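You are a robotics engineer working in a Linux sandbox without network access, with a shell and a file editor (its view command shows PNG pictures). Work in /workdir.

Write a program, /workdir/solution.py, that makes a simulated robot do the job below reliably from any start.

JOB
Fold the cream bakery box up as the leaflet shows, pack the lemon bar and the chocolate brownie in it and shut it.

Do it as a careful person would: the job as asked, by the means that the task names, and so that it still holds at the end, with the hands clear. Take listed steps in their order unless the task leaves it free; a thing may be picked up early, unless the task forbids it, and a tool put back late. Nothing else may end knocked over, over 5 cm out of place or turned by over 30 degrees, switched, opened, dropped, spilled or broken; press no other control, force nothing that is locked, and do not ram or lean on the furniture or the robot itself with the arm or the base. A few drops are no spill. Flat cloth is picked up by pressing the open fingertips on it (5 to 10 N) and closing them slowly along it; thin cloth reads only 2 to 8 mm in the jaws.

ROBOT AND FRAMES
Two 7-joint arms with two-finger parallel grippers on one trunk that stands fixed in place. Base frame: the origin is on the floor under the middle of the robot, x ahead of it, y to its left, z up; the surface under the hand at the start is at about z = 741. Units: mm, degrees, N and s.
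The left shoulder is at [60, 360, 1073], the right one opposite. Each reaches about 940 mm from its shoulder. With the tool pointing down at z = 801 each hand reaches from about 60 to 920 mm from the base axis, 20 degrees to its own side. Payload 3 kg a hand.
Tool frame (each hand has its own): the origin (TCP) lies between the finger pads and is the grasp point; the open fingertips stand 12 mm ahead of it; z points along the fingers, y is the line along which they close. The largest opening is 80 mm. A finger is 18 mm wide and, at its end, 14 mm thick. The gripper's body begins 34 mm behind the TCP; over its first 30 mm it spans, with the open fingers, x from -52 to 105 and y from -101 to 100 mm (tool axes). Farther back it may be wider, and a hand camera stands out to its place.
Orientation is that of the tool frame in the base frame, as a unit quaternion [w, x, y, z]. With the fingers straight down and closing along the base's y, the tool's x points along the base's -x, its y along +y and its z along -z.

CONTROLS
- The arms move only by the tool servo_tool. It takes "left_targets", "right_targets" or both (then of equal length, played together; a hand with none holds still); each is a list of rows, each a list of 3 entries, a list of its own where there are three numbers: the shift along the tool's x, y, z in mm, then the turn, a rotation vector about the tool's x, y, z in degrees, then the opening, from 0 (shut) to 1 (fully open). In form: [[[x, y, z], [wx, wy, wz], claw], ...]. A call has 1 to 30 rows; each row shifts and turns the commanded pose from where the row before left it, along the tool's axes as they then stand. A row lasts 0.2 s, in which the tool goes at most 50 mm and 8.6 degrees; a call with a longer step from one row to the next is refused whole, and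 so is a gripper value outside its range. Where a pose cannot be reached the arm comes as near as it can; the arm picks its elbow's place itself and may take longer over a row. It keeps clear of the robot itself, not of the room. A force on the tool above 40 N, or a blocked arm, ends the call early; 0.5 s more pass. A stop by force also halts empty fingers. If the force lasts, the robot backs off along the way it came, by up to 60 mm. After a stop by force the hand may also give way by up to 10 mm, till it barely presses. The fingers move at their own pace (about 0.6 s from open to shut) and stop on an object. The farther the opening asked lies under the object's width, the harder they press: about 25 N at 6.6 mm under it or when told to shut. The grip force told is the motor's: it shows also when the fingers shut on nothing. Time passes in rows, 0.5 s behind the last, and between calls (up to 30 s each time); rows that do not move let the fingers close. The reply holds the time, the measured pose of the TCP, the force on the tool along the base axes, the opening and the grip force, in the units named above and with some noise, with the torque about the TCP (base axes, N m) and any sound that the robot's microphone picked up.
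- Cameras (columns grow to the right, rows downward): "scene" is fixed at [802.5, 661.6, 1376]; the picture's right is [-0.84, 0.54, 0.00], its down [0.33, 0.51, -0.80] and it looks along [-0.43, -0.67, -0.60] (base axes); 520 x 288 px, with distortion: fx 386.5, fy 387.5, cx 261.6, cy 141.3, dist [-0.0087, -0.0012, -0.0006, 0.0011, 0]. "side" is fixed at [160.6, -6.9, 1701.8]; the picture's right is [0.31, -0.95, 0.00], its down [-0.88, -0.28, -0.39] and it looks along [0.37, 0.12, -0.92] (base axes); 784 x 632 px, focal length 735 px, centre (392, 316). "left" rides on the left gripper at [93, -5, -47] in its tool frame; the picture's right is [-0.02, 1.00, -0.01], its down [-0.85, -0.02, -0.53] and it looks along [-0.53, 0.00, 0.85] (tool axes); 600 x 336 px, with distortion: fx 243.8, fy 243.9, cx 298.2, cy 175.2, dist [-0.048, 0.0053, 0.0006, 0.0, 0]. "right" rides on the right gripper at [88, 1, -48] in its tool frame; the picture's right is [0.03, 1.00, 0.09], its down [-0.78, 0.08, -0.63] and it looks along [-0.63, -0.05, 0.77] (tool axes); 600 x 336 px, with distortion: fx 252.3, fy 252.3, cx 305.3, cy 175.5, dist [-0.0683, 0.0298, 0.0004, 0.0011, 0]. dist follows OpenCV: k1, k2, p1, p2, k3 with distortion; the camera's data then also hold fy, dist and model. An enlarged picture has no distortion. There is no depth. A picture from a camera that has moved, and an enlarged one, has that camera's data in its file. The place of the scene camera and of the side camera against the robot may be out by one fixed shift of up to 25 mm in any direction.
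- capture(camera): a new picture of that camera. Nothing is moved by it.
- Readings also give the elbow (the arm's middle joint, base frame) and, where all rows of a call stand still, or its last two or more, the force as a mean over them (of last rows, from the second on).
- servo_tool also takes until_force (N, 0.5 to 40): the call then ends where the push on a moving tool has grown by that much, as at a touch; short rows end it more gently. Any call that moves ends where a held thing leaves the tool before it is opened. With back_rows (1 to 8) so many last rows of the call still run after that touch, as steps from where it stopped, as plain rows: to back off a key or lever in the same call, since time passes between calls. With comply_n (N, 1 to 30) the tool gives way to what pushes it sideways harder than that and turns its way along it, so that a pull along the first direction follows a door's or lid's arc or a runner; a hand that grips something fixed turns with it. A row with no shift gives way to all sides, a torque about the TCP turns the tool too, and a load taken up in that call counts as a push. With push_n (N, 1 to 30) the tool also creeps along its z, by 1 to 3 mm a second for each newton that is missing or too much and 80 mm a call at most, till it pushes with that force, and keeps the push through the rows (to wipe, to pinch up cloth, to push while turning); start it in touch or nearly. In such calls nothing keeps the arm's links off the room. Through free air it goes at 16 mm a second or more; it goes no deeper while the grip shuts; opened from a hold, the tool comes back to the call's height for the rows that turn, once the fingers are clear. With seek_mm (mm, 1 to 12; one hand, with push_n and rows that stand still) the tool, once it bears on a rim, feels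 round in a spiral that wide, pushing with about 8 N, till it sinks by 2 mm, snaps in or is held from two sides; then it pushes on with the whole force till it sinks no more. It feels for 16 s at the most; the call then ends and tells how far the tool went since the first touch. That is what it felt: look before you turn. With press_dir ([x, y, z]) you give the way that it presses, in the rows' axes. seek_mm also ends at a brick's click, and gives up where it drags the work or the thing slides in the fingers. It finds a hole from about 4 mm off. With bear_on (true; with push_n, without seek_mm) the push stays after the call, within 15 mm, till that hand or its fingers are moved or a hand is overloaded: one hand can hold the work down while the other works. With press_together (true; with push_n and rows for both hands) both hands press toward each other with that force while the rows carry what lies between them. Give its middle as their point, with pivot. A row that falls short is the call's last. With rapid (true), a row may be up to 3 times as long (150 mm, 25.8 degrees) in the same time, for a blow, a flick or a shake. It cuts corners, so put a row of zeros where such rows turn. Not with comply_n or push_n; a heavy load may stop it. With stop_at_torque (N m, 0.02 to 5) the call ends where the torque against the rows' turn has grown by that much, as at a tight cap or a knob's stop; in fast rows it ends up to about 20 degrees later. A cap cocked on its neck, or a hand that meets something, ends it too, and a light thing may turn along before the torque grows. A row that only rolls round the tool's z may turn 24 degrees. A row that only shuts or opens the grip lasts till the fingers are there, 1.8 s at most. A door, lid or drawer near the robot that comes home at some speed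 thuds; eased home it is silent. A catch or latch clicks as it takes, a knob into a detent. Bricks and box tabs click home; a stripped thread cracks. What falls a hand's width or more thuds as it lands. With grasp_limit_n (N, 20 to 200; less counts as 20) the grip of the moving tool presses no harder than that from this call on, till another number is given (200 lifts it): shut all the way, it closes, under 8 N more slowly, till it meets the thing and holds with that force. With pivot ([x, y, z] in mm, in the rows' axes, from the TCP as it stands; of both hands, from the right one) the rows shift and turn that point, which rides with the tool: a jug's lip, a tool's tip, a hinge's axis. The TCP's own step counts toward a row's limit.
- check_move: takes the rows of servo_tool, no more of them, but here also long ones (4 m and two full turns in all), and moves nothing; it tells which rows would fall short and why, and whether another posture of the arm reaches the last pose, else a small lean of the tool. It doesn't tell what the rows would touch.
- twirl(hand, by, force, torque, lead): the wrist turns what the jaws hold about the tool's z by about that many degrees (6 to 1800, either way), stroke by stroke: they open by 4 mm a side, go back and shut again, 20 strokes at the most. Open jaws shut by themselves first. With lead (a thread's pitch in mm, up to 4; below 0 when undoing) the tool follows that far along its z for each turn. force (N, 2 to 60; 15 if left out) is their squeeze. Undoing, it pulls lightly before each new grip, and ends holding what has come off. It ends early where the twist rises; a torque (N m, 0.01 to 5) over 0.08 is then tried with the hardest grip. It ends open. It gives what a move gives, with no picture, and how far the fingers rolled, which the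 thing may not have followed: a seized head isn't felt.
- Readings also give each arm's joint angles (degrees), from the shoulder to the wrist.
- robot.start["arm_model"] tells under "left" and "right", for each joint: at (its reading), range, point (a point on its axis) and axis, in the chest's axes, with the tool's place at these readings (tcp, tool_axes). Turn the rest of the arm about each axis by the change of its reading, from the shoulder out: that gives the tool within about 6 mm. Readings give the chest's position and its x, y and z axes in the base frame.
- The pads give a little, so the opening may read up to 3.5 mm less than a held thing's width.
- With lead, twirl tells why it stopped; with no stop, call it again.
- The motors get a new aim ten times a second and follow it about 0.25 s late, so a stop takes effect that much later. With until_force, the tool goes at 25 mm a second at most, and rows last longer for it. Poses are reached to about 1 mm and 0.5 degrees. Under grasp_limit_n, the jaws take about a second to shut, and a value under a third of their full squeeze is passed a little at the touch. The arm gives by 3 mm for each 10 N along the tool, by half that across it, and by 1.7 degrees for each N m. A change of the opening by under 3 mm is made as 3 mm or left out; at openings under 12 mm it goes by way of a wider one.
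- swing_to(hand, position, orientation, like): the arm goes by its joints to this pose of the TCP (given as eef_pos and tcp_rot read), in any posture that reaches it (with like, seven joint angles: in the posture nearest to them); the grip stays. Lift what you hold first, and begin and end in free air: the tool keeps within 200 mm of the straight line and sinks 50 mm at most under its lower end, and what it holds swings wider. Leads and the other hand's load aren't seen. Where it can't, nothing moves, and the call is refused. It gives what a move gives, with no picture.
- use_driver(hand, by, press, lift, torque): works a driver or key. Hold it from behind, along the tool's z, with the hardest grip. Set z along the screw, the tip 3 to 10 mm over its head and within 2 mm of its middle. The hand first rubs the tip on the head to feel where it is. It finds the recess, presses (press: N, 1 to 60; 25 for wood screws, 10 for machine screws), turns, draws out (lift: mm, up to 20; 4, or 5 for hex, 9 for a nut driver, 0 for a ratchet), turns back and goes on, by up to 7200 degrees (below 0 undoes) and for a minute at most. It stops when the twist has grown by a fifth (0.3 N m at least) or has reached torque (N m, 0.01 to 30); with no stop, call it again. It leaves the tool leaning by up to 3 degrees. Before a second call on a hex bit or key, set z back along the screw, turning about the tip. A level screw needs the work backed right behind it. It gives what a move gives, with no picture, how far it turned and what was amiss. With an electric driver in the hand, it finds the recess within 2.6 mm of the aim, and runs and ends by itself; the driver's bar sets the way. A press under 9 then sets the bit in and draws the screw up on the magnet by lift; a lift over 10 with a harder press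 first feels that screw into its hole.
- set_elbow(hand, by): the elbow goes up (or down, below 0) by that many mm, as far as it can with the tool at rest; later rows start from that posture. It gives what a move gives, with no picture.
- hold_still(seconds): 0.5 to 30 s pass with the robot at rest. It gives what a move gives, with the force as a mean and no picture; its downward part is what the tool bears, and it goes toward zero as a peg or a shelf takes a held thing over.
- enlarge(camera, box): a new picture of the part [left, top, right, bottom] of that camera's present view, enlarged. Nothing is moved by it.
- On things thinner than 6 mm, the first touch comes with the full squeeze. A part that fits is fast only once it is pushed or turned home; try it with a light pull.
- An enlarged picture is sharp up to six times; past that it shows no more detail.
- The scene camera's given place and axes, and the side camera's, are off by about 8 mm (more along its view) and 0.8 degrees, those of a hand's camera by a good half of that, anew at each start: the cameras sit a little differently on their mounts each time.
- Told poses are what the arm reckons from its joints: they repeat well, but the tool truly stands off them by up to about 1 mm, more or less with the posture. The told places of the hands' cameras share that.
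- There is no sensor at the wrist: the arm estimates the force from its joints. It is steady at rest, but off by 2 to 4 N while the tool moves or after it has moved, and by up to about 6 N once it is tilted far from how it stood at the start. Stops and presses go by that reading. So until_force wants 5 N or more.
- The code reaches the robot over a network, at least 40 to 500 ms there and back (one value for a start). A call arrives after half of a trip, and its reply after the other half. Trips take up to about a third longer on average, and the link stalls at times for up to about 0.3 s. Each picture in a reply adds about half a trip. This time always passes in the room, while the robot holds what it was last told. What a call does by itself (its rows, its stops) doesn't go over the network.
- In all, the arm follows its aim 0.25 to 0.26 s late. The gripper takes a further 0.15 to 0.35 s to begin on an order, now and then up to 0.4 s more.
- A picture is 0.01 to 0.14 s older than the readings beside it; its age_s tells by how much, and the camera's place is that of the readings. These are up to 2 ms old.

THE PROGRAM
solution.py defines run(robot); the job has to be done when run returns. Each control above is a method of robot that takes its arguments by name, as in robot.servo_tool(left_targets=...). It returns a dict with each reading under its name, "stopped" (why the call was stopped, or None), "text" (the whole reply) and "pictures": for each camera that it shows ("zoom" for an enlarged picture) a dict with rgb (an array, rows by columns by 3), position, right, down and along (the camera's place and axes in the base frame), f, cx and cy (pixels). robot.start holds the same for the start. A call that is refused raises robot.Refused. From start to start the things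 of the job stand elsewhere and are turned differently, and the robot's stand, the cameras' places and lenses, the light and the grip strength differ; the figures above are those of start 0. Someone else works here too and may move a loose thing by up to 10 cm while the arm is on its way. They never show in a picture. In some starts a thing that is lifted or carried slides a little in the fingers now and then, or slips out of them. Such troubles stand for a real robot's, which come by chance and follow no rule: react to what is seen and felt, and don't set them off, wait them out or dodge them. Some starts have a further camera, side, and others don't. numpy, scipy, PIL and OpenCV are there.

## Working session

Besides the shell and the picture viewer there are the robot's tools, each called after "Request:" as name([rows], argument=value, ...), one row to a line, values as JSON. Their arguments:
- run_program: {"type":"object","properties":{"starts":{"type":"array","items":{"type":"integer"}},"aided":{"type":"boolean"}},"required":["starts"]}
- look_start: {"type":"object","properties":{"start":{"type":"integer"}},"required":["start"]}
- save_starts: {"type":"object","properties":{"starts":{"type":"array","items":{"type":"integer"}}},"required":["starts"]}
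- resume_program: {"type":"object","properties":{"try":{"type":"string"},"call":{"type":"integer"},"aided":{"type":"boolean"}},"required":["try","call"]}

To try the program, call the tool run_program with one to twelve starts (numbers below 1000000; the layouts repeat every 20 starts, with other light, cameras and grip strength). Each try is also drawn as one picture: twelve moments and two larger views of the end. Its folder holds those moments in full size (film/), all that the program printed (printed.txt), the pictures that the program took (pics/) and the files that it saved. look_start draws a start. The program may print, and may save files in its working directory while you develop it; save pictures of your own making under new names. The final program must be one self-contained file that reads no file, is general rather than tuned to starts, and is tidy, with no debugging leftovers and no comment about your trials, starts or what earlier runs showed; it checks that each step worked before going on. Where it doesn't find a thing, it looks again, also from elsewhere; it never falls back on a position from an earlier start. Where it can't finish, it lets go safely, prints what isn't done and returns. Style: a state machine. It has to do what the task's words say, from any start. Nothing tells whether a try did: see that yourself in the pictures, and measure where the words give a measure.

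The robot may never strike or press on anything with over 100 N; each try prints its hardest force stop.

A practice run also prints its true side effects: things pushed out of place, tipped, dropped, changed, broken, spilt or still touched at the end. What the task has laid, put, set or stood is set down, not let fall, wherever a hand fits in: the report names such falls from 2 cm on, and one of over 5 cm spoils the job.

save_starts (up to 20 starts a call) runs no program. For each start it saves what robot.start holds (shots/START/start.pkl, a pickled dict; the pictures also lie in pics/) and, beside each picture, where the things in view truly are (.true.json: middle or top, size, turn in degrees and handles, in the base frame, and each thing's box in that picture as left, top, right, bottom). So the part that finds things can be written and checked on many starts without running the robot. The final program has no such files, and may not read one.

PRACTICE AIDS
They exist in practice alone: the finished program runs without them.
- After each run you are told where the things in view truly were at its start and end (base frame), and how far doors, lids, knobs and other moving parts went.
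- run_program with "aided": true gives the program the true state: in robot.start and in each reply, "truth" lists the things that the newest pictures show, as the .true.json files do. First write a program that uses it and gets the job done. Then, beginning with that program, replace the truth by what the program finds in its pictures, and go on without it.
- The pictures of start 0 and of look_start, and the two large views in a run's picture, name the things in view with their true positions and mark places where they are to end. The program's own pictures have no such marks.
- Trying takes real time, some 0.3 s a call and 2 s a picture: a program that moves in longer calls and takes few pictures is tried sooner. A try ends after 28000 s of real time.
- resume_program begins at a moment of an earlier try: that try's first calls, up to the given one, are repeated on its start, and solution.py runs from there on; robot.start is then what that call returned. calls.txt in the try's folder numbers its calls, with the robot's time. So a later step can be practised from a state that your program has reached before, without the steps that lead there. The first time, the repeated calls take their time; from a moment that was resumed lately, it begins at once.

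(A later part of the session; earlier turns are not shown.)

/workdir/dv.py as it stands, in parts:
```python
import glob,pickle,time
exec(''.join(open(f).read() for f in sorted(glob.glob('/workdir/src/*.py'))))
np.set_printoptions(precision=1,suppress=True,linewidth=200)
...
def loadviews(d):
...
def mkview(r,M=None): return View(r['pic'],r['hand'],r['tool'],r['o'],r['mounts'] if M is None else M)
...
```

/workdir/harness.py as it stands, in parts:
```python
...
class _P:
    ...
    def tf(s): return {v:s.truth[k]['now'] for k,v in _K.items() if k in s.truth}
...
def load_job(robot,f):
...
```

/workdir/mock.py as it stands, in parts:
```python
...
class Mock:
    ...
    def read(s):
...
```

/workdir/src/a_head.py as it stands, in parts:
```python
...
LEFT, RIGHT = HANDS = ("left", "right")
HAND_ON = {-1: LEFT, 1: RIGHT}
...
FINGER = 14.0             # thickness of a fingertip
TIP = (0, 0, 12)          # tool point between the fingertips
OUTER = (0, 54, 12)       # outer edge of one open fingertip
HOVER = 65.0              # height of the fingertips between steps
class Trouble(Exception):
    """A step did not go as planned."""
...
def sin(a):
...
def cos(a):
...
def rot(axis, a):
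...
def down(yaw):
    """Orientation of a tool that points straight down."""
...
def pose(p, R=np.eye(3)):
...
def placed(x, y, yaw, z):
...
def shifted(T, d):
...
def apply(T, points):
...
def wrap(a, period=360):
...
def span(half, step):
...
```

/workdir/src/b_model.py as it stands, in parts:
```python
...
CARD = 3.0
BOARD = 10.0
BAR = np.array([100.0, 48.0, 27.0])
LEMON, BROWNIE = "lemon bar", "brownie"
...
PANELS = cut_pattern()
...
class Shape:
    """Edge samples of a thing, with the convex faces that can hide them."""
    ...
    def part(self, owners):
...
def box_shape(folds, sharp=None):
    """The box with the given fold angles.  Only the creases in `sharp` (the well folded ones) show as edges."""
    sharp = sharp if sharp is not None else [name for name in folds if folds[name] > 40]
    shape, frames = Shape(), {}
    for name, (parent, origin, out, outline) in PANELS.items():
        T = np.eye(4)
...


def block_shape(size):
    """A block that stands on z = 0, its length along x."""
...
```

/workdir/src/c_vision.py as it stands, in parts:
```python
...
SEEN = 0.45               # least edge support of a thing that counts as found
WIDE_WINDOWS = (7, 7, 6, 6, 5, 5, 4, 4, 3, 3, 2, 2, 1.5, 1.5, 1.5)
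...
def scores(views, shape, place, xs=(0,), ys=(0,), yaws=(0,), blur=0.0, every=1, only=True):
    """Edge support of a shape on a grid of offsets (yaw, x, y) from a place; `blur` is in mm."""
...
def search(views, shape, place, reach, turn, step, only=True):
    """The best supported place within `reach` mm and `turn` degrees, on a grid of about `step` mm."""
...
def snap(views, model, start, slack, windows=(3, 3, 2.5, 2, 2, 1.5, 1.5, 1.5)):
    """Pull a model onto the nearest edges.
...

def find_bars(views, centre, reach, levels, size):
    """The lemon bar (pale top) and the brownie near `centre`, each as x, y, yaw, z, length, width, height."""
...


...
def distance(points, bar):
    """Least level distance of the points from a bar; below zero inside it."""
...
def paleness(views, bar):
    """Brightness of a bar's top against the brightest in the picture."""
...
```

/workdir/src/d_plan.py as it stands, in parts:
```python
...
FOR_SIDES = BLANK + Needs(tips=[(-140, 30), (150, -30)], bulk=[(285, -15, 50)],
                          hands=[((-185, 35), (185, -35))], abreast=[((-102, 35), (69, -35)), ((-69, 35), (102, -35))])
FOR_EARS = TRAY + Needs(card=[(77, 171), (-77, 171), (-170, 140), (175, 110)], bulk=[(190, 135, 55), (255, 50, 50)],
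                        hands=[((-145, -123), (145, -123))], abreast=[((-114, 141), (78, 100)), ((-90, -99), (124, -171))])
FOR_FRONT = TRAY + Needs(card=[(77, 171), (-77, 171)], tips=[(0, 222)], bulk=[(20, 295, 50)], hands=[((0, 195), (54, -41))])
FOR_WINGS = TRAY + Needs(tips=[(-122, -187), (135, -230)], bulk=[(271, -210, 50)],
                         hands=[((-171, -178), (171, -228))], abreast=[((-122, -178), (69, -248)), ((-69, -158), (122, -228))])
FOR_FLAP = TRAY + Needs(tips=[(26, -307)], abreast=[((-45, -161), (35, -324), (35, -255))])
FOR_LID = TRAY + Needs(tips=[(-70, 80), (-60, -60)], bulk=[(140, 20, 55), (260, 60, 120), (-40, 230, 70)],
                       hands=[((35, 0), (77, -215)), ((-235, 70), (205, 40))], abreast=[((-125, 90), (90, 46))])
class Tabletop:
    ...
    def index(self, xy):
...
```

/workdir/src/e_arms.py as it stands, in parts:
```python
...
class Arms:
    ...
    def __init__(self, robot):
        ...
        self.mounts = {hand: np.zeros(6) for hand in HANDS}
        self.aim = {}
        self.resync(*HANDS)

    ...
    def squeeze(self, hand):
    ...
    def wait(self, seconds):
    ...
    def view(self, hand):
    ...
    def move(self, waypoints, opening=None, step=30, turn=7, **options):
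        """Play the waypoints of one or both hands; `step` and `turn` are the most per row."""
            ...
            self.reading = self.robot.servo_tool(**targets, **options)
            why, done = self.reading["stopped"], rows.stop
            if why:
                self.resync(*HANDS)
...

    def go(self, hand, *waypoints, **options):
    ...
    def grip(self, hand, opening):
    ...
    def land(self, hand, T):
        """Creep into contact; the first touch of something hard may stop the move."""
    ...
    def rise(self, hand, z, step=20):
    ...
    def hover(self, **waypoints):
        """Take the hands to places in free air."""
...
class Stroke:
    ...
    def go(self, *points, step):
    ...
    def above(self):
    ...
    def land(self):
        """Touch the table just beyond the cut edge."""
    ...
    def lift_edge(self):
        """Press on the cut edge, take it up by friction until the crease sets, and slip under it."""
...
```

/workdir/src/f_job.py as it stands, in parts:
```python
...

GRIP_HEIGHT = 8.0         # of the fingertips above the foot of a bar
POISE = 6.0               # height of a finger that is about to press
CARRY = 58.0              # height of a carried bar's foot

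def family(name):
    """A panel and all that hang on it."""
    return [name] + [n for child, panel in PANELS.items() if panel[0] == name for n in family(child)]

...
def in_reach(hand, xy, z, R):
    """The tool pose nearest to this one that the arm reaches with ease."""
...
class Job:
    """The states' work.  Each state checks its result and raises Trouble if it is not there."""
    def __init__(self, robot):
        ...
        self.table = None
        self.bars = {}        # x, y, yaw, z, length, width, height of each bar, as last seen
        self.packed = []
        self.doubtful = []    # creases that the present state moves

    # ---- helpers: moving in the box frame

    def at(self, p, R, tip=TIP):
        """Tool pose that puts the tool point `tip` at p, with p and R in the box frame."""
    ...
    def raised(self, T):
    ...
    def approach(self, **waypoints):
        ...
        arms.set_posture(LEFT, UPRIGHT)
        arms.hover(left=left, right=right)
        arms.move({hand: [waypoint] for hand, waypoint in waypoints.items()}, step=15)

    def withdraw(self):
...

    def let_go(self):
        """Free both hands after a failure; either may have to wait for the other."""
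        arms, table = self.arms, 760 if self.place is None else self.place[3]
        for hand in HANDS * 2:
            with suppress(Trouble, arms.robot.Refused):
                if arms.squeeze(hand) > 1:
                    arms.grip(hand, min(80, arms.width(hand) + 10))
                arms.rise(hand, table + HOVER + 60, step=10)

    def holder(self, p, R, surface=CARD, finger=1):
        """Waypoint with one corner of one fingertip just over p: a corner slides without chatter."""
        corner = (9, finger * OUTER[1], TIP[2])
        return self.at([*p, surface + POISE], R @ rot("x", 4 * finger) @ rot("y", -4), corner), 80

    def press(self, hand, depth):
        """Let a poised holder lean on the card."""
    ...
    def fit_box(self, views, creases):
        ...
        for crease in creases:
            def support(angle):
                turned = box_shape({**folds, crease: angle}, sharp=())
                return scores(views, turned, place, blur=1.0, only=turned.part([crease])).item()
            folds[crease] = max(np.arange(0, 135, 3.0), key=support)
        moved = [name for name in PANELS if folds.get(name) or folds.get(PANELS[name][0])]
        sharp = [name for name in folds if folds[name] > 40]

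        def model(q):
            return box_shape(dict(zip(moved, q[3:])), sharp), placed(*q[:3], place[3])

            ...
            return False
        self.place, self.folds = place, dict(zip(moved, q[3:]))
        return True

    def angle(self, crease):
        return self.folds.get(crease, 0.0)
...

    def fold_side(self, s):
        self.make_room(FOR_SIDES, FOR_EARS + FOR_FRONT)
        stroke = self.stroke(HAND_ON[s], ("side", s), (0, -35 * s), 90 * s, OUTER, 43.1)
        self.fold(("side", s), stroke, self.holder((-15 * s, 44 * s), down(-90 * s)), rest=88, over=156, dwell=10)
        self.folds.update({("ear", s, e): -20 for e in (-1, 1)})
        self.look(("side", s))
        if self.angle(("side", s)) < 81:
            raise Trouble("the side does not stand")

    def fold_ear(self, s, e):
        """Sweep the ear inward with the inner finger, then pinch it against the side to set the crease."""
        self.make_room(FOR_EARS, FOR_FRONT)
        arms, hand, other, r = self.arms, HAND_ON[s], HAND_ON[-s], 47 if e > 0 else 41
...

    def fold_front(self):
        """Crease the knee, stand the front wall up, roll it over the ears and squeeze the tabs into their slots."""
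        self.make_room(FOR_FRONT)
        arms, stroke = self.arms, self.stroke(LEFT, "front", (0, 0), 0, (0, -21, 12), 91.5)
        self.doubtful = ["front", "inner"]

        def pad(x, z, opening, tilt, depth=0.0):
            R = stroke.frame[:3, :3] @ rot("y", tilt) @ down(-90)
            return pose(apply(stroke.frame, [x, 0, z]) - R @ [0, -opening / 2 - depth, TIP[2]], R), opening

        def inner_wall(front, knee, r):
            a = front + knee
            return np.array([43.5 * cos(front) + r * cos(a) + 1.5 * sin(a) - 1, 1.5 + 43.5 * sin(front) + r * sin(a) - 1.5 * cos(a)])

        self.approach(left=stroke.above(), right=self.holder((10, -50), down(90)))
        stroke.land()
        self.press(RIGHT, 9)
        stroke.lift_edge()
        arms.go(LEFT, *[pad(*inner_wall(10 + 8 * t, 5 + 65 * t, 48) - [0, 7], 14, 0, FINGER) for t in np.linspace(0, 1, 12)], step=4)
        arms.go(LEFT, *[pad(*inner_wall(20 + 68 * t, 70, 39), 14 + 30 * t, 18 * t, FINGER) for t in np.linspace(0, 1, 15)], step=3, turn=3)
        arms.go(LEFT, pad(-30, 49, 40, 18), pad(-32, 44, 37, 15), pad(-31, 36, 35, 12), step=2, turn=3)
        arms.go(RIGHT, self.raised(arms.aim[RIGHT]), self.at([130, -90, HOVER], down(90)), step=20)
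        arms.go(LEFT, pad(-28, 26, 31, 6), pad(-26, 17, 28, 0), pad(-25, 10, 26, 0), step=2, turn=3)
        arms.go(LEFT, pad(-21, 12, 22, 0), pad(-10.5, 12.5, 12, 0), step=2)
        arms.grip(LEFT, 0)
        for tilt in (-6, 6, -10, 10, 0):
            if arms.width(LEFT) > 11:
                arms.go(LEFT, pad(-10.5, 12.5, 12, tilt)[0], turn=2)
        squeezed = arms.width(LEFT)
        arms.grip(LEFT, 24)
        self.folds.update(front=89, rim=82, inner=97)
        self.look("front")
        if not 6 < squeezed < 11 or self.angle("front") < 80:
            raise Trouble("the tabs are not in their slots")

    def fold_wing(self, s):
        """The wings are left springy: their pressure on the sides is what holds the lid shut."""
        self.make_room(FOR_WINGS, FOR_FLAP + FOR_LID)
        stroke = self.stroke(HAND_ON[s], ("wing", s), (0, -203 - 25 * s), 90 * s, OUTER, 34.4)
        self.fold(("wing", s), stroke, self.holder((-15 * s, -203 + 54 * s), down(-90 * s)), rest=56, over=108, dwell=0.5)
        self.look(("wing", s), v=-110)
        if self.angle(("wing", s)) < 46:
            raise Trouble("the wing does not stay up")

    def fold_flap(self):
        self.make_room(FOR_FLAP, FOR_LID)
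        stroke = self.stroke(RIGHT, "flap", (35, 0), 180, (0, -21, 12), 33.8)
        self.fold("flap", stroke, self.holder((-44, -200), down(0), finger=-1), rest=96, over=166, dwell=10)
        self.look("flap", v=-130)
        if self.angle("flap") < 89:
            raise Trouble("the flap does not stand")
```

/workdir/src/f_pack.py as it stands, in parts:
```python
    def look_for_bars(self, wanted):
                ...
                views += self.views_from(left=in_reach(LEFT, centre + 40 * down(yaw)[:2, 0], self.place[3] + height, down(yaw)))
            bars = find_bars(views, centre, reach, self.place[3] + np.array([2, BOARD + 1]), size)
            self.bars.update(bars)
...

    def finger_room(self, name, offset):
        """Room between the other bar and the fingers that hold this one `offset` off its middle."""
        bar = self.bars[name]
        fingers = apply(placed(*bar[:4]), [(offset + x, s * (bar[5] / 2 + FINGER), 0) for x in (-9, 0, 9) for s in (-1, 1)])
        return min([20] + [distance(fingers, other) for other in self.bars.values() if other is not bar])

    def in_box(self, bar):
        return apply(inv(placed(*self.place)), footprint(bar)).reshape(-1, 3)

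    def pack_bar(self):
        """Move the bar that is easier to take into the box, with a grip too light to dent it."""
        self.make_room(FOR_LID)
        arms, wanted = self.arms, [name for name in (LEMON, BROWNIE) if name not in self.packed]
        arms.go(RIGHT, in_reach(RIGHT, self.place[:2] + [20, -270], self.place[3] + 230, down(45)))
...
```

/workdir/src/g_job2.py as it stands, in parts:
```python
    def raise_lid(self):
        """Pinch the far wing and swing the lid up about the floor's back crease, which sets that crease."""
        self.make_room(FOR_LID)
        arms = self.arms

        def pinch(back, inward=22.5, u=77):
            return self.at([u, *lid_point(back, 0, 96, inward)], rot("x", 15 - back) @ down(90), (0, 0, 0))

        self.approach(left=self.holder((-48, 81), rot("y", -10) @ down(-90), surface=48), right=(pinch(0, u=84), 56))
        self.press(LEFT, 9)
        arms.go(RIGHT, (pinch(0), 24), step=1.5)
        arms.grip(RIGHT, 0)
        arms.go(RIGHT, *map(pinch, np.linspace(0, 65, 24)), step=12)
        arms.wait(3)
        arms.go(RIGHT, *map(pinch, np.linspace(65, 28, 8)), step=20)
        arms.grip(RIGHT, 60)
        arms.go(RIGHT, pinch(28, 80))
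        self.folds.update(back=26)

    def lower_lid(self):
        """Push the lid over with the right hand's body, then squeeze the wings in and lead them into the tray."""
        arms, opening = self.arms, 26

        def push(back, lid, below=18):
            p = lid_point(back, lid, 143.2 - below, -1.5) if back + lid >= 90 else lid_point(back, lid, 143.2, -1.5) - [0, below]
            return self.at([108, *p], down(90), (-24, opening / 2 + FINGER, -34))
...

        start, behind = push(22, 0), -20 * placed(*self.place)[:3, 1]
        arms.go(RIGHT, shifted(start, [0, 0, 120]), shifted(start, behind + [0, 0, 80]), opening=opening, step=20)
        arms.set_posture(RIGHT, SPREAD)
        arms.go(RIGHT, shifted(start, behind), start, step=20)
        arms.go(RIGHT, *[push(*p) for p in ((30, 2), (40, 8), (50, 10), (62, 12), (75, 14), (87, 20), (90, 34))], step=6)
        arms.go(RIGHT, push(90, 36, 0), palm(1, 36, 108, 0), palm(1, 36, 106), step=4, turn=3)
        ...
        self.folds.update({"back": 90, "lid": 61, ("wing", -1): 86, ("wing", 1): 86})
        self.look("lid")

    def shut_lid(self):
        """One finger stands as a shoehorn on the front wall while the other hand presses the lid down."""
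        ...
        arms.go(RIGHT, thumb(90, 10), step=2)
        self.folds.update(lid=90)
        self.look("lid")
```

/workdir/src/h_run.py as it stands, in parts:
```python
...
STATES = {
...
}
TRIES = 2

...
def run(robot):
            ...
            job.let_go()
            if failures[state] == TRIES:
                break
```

```bash
cd /workdir
python3 - <<'E'
def edit(p,*pairs):
    s=open('/workdir/src/'+p).read()
    for a,b in pairs:
        if isinstance(a,tuple):
            i=s.index(a[0]);j=s.index(a[1],i) if a[1] else len(s);s=s[:i]+b+s[j:]
        else:
            assert a in s,a;s=s.replace(a,b)
    open('/workdir/src/'+p,'w').write(s)
open('/workdir/ed.py','w').write('''def edit(p,*pairs):
    s=open('/workdir/src/'+p).read()
    for a,b in pairs:
        if isinstance(a,tuple):
            i=s.index(a[0]);j=s.index(a[1],i) if a[1] else len(s);s=s[:i]+b+s[j:]
        else:
            assert a in s,a;s=s.replace(a,b)
    open('/workdir/src/'+p,'w').write(s)
''')
edit('b_model.py',
 ('''    sharp = sharp if sharp is not None else [name for name in folds if folds[name] > 40]
    shape, frames = Shape(), {}
''','''    sharp = [name for name in folds if folds[name] > 40] if sharp is None else list(sharp)
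    folds, sharp = {**folds, "rim": folds.get("inner", 0.0)}, sharp + ["rim"] * ("inner" in sharp)
    shape, frames = Shape(), {}
'''),
 ('''"""The box with the given fold angles.  Only the creases in `sharp` (the well folded ones) show as edges."""''',
  '''"""The box with the given fold angles; the rim's two creases are taken to be bent alike.

    Only the creases in `sharp` (the well folded ones) show as edges.
    """'''))
edit('e_arms.py',
 ('        self.aim = {}\n','        self.aim, self.clicks = {}, 0\n'),
 ('''            why, done = self.reading["stopped"], rows.stop
''','''            self.clicks += self.reading["text"].partition("heard:")[2].count("click")
            why, done = self.reading["stopped"], rows.stop
'''))
edit('f_job.py',
 ('GRIP_HEIGHT = 8.0         # of the fingertips above the foot of a bar','GRIP_HEIGHT = 6.0         # of the fingertips above the board'),
 ('''        self.packed = []
''','''        self.packed = []
        self.taken_from = None    # pose in which the left hand took the bar that it holds
'''),
 ('''            def support(angle):
                turned = box_shape({**folds, crease: angle}, sharp=())
                return scores(views, turned, place, blur=1.0, only=turned.part([crease])).item()
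            folds[crease] = max(np.arange(0, 135, 3.0), key=support)
        moved = [name for name in PANELS if folds.get(name) or folds.get(PANELS[name][0])]
''','''            def support(angles):
                turned = box_shape({**folds, **angles}, sharp=())
                return scores(views, turned, place, blur=len(angles), only=turned.part(angles)).item()
            if crease in CHAINED:
                options = [{crease: a, CHAINED[crease]: b} for a in range(0, 100, 6) for b in range(0, 100, 6)]
            else:
                options = [{crease: a} for a in range(-30 * (crease[0] == "ear"), 135, 3)]
            folds.update(max(options, key=support))
        moved = [name for crease in creases for name in {crease, CHAINED.get(crease, crease)}]
        moved += [name for name in PANELS if name[0] == "ear" and PANELS[name][0] in creases]
'''),
 ('box_shape(dict(zip(moved, q[3:])), sharp)','box_shape({**folds, **dict(zip(moved, q[3:]))}, sharp)'),
 ('self.place, self.folds = place, dict(zip(moved, q[3:]))','self.place, self.folds = place, {**folds, **dict(zip(moved, q[3:]))}'),
 ('''

def family(name):''','''CHAINED = {"front": "inner", "back": "lid"}    # creases that are measured together


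def family(name):'''),
 ('''        arms.hover(left=left, right=right)
''','''        arms.hover(left=left, right=right)
        self.check_place([arms.view(hand) for hand in HANDS])
'''),
 ('''    def angle(self, crease):''','''    def check_place(self, views):
        """Someone may have moved the box since it was last looked at."""
        shape = box_shape(self.folds)
        here = scores(views, shape, self.place, blur=1.5).item()
        if here < SEEN and scores(views, shape, search(views, shape, self.place, 110, 0, 4), blur=1.5).item() > max(SEEN, 2 * here):
            raise Trouble("the box has been moved")

    def angle(self, crease):'''),
 (('    def fold_side(','    def fold_ear('),'''    def fold_side(self, s):
        side = ("side", s)
        if self.angle(side) < 81:
            self.make_room(FOR_SIDES, FOR_EARS + FOR_FRONT)
            stroke = self.stroke(HAND_ON[s], side, (0, -35 * s), 90 * s, OUTER, 43.1)
            self.fold(side, stroke, self.holder((-15 * s, 44 * s), down(-90 * s)), rest=88, over=156, dwell=10)
            self.folds.update({("ear", s, e): -20 for e in (-1, 1)})
            self.look(side)
        if self.angle(side) < 81:
            raise Trouble("the side does not stand")

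'''),
 (('    def fold_front(','    def fold_wing('),'''    def fold_front(self):
        """Crease the knee, stand the front wall up, roll it over the ears and squeeze the tabs into their slots."""
        self.make_room(FOR_FRONT)
        arms, stroke = self.arms, self.stroke(LEFT, "front", (0, 0), 0, (0, -21, 12), 91.5)
        self.doubtful, holder = ["front"], self.holder((10, -50), down(90))

        def pad(x, z, opening, tilt, depth=0.0):
            """x, z: the pad of the inner finger at its tip, or a point `depth` behind it."""
            R = stroke.frame[:3, :3] @ rot("y", tilt) @ down(-90)
            return pose(apply(stroke.frame, [x, 0, z]) - R @ [0, -opening / 2 - depth, TIP[2]], R), opening

        def inner_wall(front, knee, r):
            a = front + knee
            return np.array([43.5 * cos(front) + r * cos(a) + 1.5 * sin(a) - 1, 1.5 + 43.5 * sin(front) + r * sin(a) - 1.5 * cos(a)])

        if self.angle("front") + 2 * self.angle("inner") < 135:
            self.approach(left=stroke.above(), right=holder)
            stroke.land()
            self.press(RIGHT, 9)
            if inner_wall(self.angle("front"), 2 * self.angle("inner"), 48)[1] < 15:
                stroke.lift_edge()
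            arms.go(LEFT, *[pad(*inner_wall(10 + 8 * t, 5 + 65 * t, 48) - [0, 7], 14, 0, FINGER) for t in np.linspace(0, 1, 12)], step=4)
            arms.go(LEFT, *[pad(*inner_wall(20 + 68 * t, 70, 39), 14 + 30 * t, 18 * t, FINGER) for t in np.linspace(0, 1, 15)], step=3, turn=3)
        else:
            self.approach(left=pad(43.5 * cos(self.angle("front")) - 22, 53, 44, 24), right=holder)
            self.press(RIGHT, 9)
        arms.go(LEFT, pad(-30, 49, 40, 18), pad(-32, 44, 37, 15), pad(-31, 36, 35, 12), step=2, turn=3)
        arms.go(RIGHT, self.raised(arms.aim[RIGHT]), self.at([130, -90, HOVER], down(90)), step=20)
        arms.go(LEFT, pad(-28, 26, 31, 6), pad(-26, 17, 28, 0), pad(-25, 10, 26, 0), step=2, turn=3)
        arms.go(LEFT, pad(-21, 12, 22, 0), pad(-10.5, 13, 12, 0), step=2)
        for pinch, sink in ((0.5, 4), (2, 2.5), (4, 2)):
            arms.grip(LEFT, 0)
            thickness = arms.width(LEFT)
            arms.grip(LEFT, thickness - pinch)
            arms.land(LEFT, shifted(arms.aim[LEFT], [0, 0, -sink]))
            if arms.clicks >= 2:
                break
        arms.grip(LEFT, 24)
        self.folds.update({"front": 89, "inner": 90, ("ear", -1, 1): 90, ("ear", 1, 1): 90})
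        self.look("front")
        if not arms.clicks or thickness > 11 or self.angle("front") < 78:
            raise Trouble("the tabs are not in their slots")
        self.folds.update(front=89, inner=90)

'''),
 (('    def fold_wing(',None),'''    def fold_wing(self, s):
        """The wings are left springy: their pressure on the sides is what holds the lid shut."""
        wing = ("wing", s)
        if self.angle(wing) < 46:
            self.make_room(FOR_WINGS, FOR_FLAP, FOR_LID)
            stroke = self.stroke(HAND_ON[s], wing, (0, -203 - 25 * s), 90 * s, OUTER, 34.4)
            self.fold(wing, stroke, self.holder((-15 * s, -203 + 54 * s), down(-90 * s)), rest=56, over=108, dwell=0.5)
            self.look(wing, v=-110)
        if self.angle(wing) < 46:
            raise Trouble("the wing does not stay up")

    def fold_flap(self):
        if self.angle("flap") < 89:
            self.make_room(FOR_FLAP, FOR_LID)
            stroke = self.stroke(RIGHT, "flap", (35, 0), 180, (0, -21, 12), 33.8)
            self.fold("flap", stroke, self.holder((-44, -200), down(0), finger=-1), rest=96, over=166, dwell=10)
            self.look("flap", v=-130)
        if self.angle("flap") < 89:
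            raise Trouble("the flap does not stand")

'''),
 (('    def let_go(','    def holder('),'''    def let_go(self):
        """Free both hands after a failure; a bar goes back to where it lay, and either hand may have to wait for the other."""
        arms, table = self.arms, 760 if self.place is None else self.place[3]
        with suppress(Trouble, arms.robot.Refused):
            if self.taken_from is not None and self.holds_bar():
                arms.go(LEFT, self.raised(arms.aim[LEFT]), self.raised(self.taken_from), self.taken_from, step=8)
        self.taken_from = None
        for hand in HANDS * 2:
            with suppress(Trouble, arms.robot.Refused):
                if arms.squeeze(hand) > 0.8:
                    arms.grip(hand, min(80, arms.width(hand) + 10))
                arms.rise(hand, table + HOVER + TIP[2], step=10)

'''))
edit('c_vision.py',
 (('def find_bars(','    bars = {}'),'''def find_bars(views, centre, reach, z, size):
    """The lemon bar (pale top) and the brownie near `centre`, each as x, y, yaw, z, length, width, height."""
    xs, yaws, found = span(reach, 5), np.arange(0, 180, 7.5), []
    table = scores(views, block_shape(size), [*centre, 0, z], xs, xs, yaws, blur=2.5, every=2)
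    for _ in range(5):
        k, i, j = np.unravel_index(table.argmax(), table.shape)
        table[:, np.hypot(*np.meshgrid(xs - xs[i], xs - xs[j], indexing="ij")) < 35] = 0
        start = np.r_[centre + xs[[i, j]], yaws[k], z, size]
        bar = snap(views, lambda q: (block_shape(q[4:]), placed(*q[:4])), start, [5, 5, 6, 2, 8, 4, 2], WIDE_WINDOWS)
        found.append((scores(views, block_shape(bar[4:]), bar[:4]).item(), bar))
'''))
edit('f_pack.py',
 ('self.place[3] + np.array([2, BOARD + 1])','self.place[3] + BOARD + 1'),
 (('    def finger_room(','    def in_box('),'''    def finger_room(self, name, offset):
        """Room for the fingers that hold this bar `offset` off its middle, up to the other bar and the box's walls."""
        bar = self.bars[name]
        fingers = apply(placed(*bar[:4]), [(offset + x, s * (bar[5] / 2 + y), 0) for x in (-9, 0, 9) for y in (4, 9, FINGER) for s in (-1, 1)])
        walls = [np.r_[apply(placed(*self.place), [u, v, 0])[:2], self.place[2:], *size]
                 for u, v, *size in ((-81.5, 0, 5, 150), (81.5, 0, 5, 150), (0, 73.5, 163, 10), (0, -73.5, 163, 5))]
        return min([20] + [distance(fingers, other) for other in walls + list(self.bars.values()) if other is not bar])

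'''),
 (('        bar = self.bars[name]\n        width, foot',None),'''        bar, room = self.bars[name], self.finger_room(name, offset)
        if room < 0:
            if not self.lies_in_box(bar):
                raise Trouble(f"there is no room for the fingers beside the {name}")
            return self.packed.append(name)
        width, u = bar[5] + 1.5, -36.0
        for other in self.packed:
            taken = self.in_box(self.bars[other])[:, 0]
            u = max(34, taken.max() + width / 2 + 18) if taken.mean() < 0 else min(-34, taken.min() - width / 2 - 18)

        def over_bar(z):
            return pose([*apply(placed(*bar[:4]), [offset, 0, 0])[:2], self.place[3] + z + TIP[2]], down(wrap(bar[2] + 110, 180) - 110))

        arms.hover(left=(over_bar(HOVER), width + np.clip(room, 6, 16)))
        if scores([arms.view(LEFT)], block_shape(bar[4:]), bar[:4], blur=1.5).item() < SEEN:
            raise Trouble(f"the {name} is no longer where it was")
        arms.go(LEFT, over_bar(BOARD + GRIP_HEIGHT), step=5)
        self.taken_from = arms.aim[LEFT]
        self.grip_softly(width)
        arms.go(LEFT, over_bar(CARRY + GRIP_HEIGHT), step=8)
        middle = apply(inv(arms.aim[LEFT]), [*bar[:2], self.place[3] + CARRY])
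        for z, step in ((CARRY, 12), (CARD + 1, 4)):
            if not self.holds_bar():
                raise Trouble(f"the {name} is not in the fingers")
            arms.go(LEFT, self.at([u, -3, z], down(-90), middle), step=step, turn=4)
        arms.grip(LEFT, max(width + 3, arms.opening[LEFT] + 7))
        self.taken_from = None
        arms.go(LEFT, self.raised(arms.aim[LEFT]), step=5)
        seen = find_bars(self.look(v=-20), self.place[:2], 60, self.place[3] + CARD + 1, bar[4:])
        self.bars.update(seen)
        if name not in seen or not self.lies_in_box(seen[name]):
            raise Trouble(f"the {name} does not lie in the box")
        self.packed.append(name)

    def grip_softly(self, width):
        """Close in the smallest steps that the jaws make until they press with about 3 N."""
        arms, opening = self.arms, width + 1.5
        while opening > width - 10:
            arms.grip(LEFT, opening)
            arms.wait(1)
            if arms.squeeze(LEFT) > 2.2:
                return
            opening -= 3.2
        raise Trouble("nothing is between the fingers")

    def holds_bar(self):
        return self.arms.squeeze(LEFT) > 0.8

'''),
 ('''    def pack_bar(self):''','''    def lies_in_box(self, bar):
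        return (abs(self.in_box(bar)[:, :2] + [0, 4]) < [73, 67]).all()

    def pack_bar(self):'''),
 ('''        self.make_room(FOR_LID)
        arms, wanted''','''        self.doubtful = []
        self.make_room(FOR_LID)
        arms, wanted'''))
edit('g_job2.py',
 ('''    def raise_lid(self):''','''    def hold_front(self, right):
        """Hold the tray down by its front wall, with the right hand at the given waypoint."""
        self.doubtful = ["back"]
        self.approach(left=self.holder((-48, 81), rot("y", -10) @ down(-90), surface=48), right=right)
        self.press(LEFT, 9)

    def raise_lid(self):'''),
 ('''        self.approach(left=self.holder((-48, 81), rot("y", -10) @ down(-90), surface=48), right=(pinch(0, u=84), 56))
        self.press(LEFT, 9)
        arms.go(RIGHT, (pinch(0), 24), step=1.5)
        arms.grip(RIGHT, 0)
        arms.go(RIGHT, *map(pinch, np.linspace(0, 65, 24)), step=12)
        arms.wait(3)
        arms.go(RIGHT, *map(pinch, np.linspace(65, 28, 8)), step=20)
        arms.grip(RIGHT, 60)
        arms.go(RIGHT, pinch(28, 80))
        self.folds.update(back=26)
''','''        if self.angle("back") < 19:
            start, self.bent["back"] = max(0, self.angle("back")), self.bent.get("back", 59) + 6
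            self.hold_front((pinch(start, u=84), 56))
            arms.go(RIGHT, (pinch(start), 24), step=1.5)
            arms.grip(RIGHT, 0)
            arms.go(RIGHT, *map(pinch, np.linspace(start, self.bent["back"], 24)), step=12)
            arms.wait(3)
            arms.go(RIGHT, *map(pinch, np.linspace(self.bent["back"], 28, 8)), step=20)
            arms.grip(RIGHT, 60)
            arms.go(RIGHT, pinch(28, 80))
            self.folds.update(back=26)
            self.look("back", v=-80)
        if self.angle("back") < 19:
            raise Trouble("the lid does not stay up")
'''),
 (('        start, behind = push','        arms.go(RIGHT, *[push(*p)'),'''        start, behind = push(22, 0), -20 * placed(*self.place)[:3, 1]
        self.hold_front((shifted(start, [0, 0, 120]), opening))
        arms.go(RIGHT, shifted(start, behind + [0, 0, 80]), shifted(start, behind), start, step=20)
'''),
 ('''        self.look("lid")

    def shut''','''        self.look("back")
        if not self.wings_caught():
            self.folds.update({("wing", s): 56 for s in HAND_ON})
            raise Trouble("the wings did not stay in the tray")

    def wings_caught(self):
        return self.angle("back") > 78 and self.angle("back") + self.angle("lid") > 140

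    def shut'''),
 ('''        arms, opening = self.arms, 26
''','''        arms, opening = self.arms, 26
        if self.wings_caught():
            return
'''),
 ('''        arms = self.arms

        def horn''','''        arms = self.arms
        if not self.wings_caught():
            return "lower the lid"

        def horn'''),
 ('''        self.folds.update(lid=90)
        self.look("lid")
''','''        self.folds.update(lid=90)
        self.look("back")
        if self.angle("back") + self.angle("lid") < 176:
            raise Trouble("the lid is not down")

    def stand_back(self):
        with suppress(Trouble, self.arms.robot.Refused):
            self.arms.move({hand: [in_reach(hand, T[:2, 3], max(T[2, 3], 1000), T[:3, :3])] for hand, T in self.arms.aim.items()})
        for s, hand in HAND_ON.items():
            with suppress(Trouble, self.arms.robot.Refused):
                self.arms.go(hand, (pose([430, -430 * s, 1100], down(45 * s)), 80))
'''))
edit('h_run.py',('TRIES = 2','TRIES = 4'),
 ('''            if failures[state] == TRIES:
                break
''','''            if failures[state] == TRIES:
                print("Not done: " + ", ".join(list(STATES)[list(STATES).index(state):]) + ".")
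                break
    job.stand_back()
'''))
E
cat > t8.py <<'E'
from dv import *
import sys
R=loadviews(glob.glob('runs/'+sys.argv[1]+'*')[0])
class A: pass
for a,b in zip(R,R[1:]):
    if b['n']==a['n']+1 and any('look:' in x for x in a['by']):
        vs=[mkview(a),mkview(b)];j=Job.__new__(Job);j.place=a['place'].copy();tf=b['tf'];j.folds={k:v for k,v in tf.items() if abs(v)>3};j.folds['inner']=(tf['rim']+tf['inner'])/2;j.folds.pop('rim',0)
        c='back' if 'lid' in a['state'] else 'front'
        t=time.time();ok=j.fit_box(vs,[c]);print(a['n'],ok,j.place-b['tplace'],c,round(j.angle(c)),round(j.angle(CHAINED[c])),'true',tf[c],tf['lid'] if c=='back' else (tf['rim']+tf['inner'])/2,round(time.time()-t,1))
    elif any('look_for_bars' in x for x in a['by']) and any('look_for_bars' in x for x in b['by']):
        vs=[mkview(a),mkview(b)];T=b['truth'];bars=find_bars(vs,np.array([430,170.]),130,a['place'][3]+11,BAR)
        for k,n in((LEMON,'lemon bar'),(BROWNIE,'chocolate brownie')):
            t=T[n];tr=np.r_[t['centre'][:2],t['yaw'],t['foot_top_z'][0],t['size']]
            if k in bars: e=bars[k]-tr;e[2]=wrap(e[2],180);print(a['n'],k,e,'s%.2f p%.2f'%(scores(vs,block_shape(bars[k][4:]),bars[k][:4]).item(),paleness(vs,bars[k])))
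E
python3 t8.py 060
```

```text
160 True [-0.2 -0.4  0.1 -0.8] front 0 0 true 0.0 0.0 3.9
186 True [ 0.2 -0.9 -0.  -0.8] front 89 86 true 89.7 89.05 3.9
202 True [-0.6 -0.9  0.1 -0.8] front 51 59 true 52.2 58.8 3.9
223 True [-1.  -0.6  0.4 -0.8] front 5 95 true 52.0 58.75 3.6
244 True [-1.   0.4  0.2 -0.8] front 0 96 true 52.0 58.75 3.5
258 True [-0.3 -1.   0.5 -0.8] front 51 59 true 52.0 59.0 3.4
272 True [-0.2 -1.3 -0.2 -0.8] front 51 59 true 52.0 59.0 3.4
294 True [-0.1  0.1 -0.1 -0.8] front 97 80 true 51.9 59.0 3.4
300 lemon bar [-0.  -0.4 -0.3 -1.9 -1.5 -1.3 -0.2] s1.68 p1.02
300 brownie [ 1.2 -0.1  0.7  0.5 -1.  -0.9 -1.9] s1.40 p0.21
322 True [-0.3 -1.  -0.1 -0.8] front 51 59 true 51.9 58.7 3.5
327 brownie [ 0.9  0.1  0.7  0.3 -1.1 -1.  -1.7] s1.39 p0.37
359 True [-0.4 -0.7 -0.2 -0.8] front 52 59 true 51.9 58.7 3.7
364 brownie [  0.5   0.7  -0.2   6.9 -10.8  -0.1   1.2] s1.09 p0.39
394 True [-0.2 -0.9 -0.1 -0.8] front 51 58 true 51.7 57.3 3.6
424 True [ 0.4 -0.2 -0.2 -0.8] back 90 82 true 90.4 61.1 3.4
440 True [ 0.  -0.   0.1 -0.8] back 89 74 true 90.0 73.0 3.1
```

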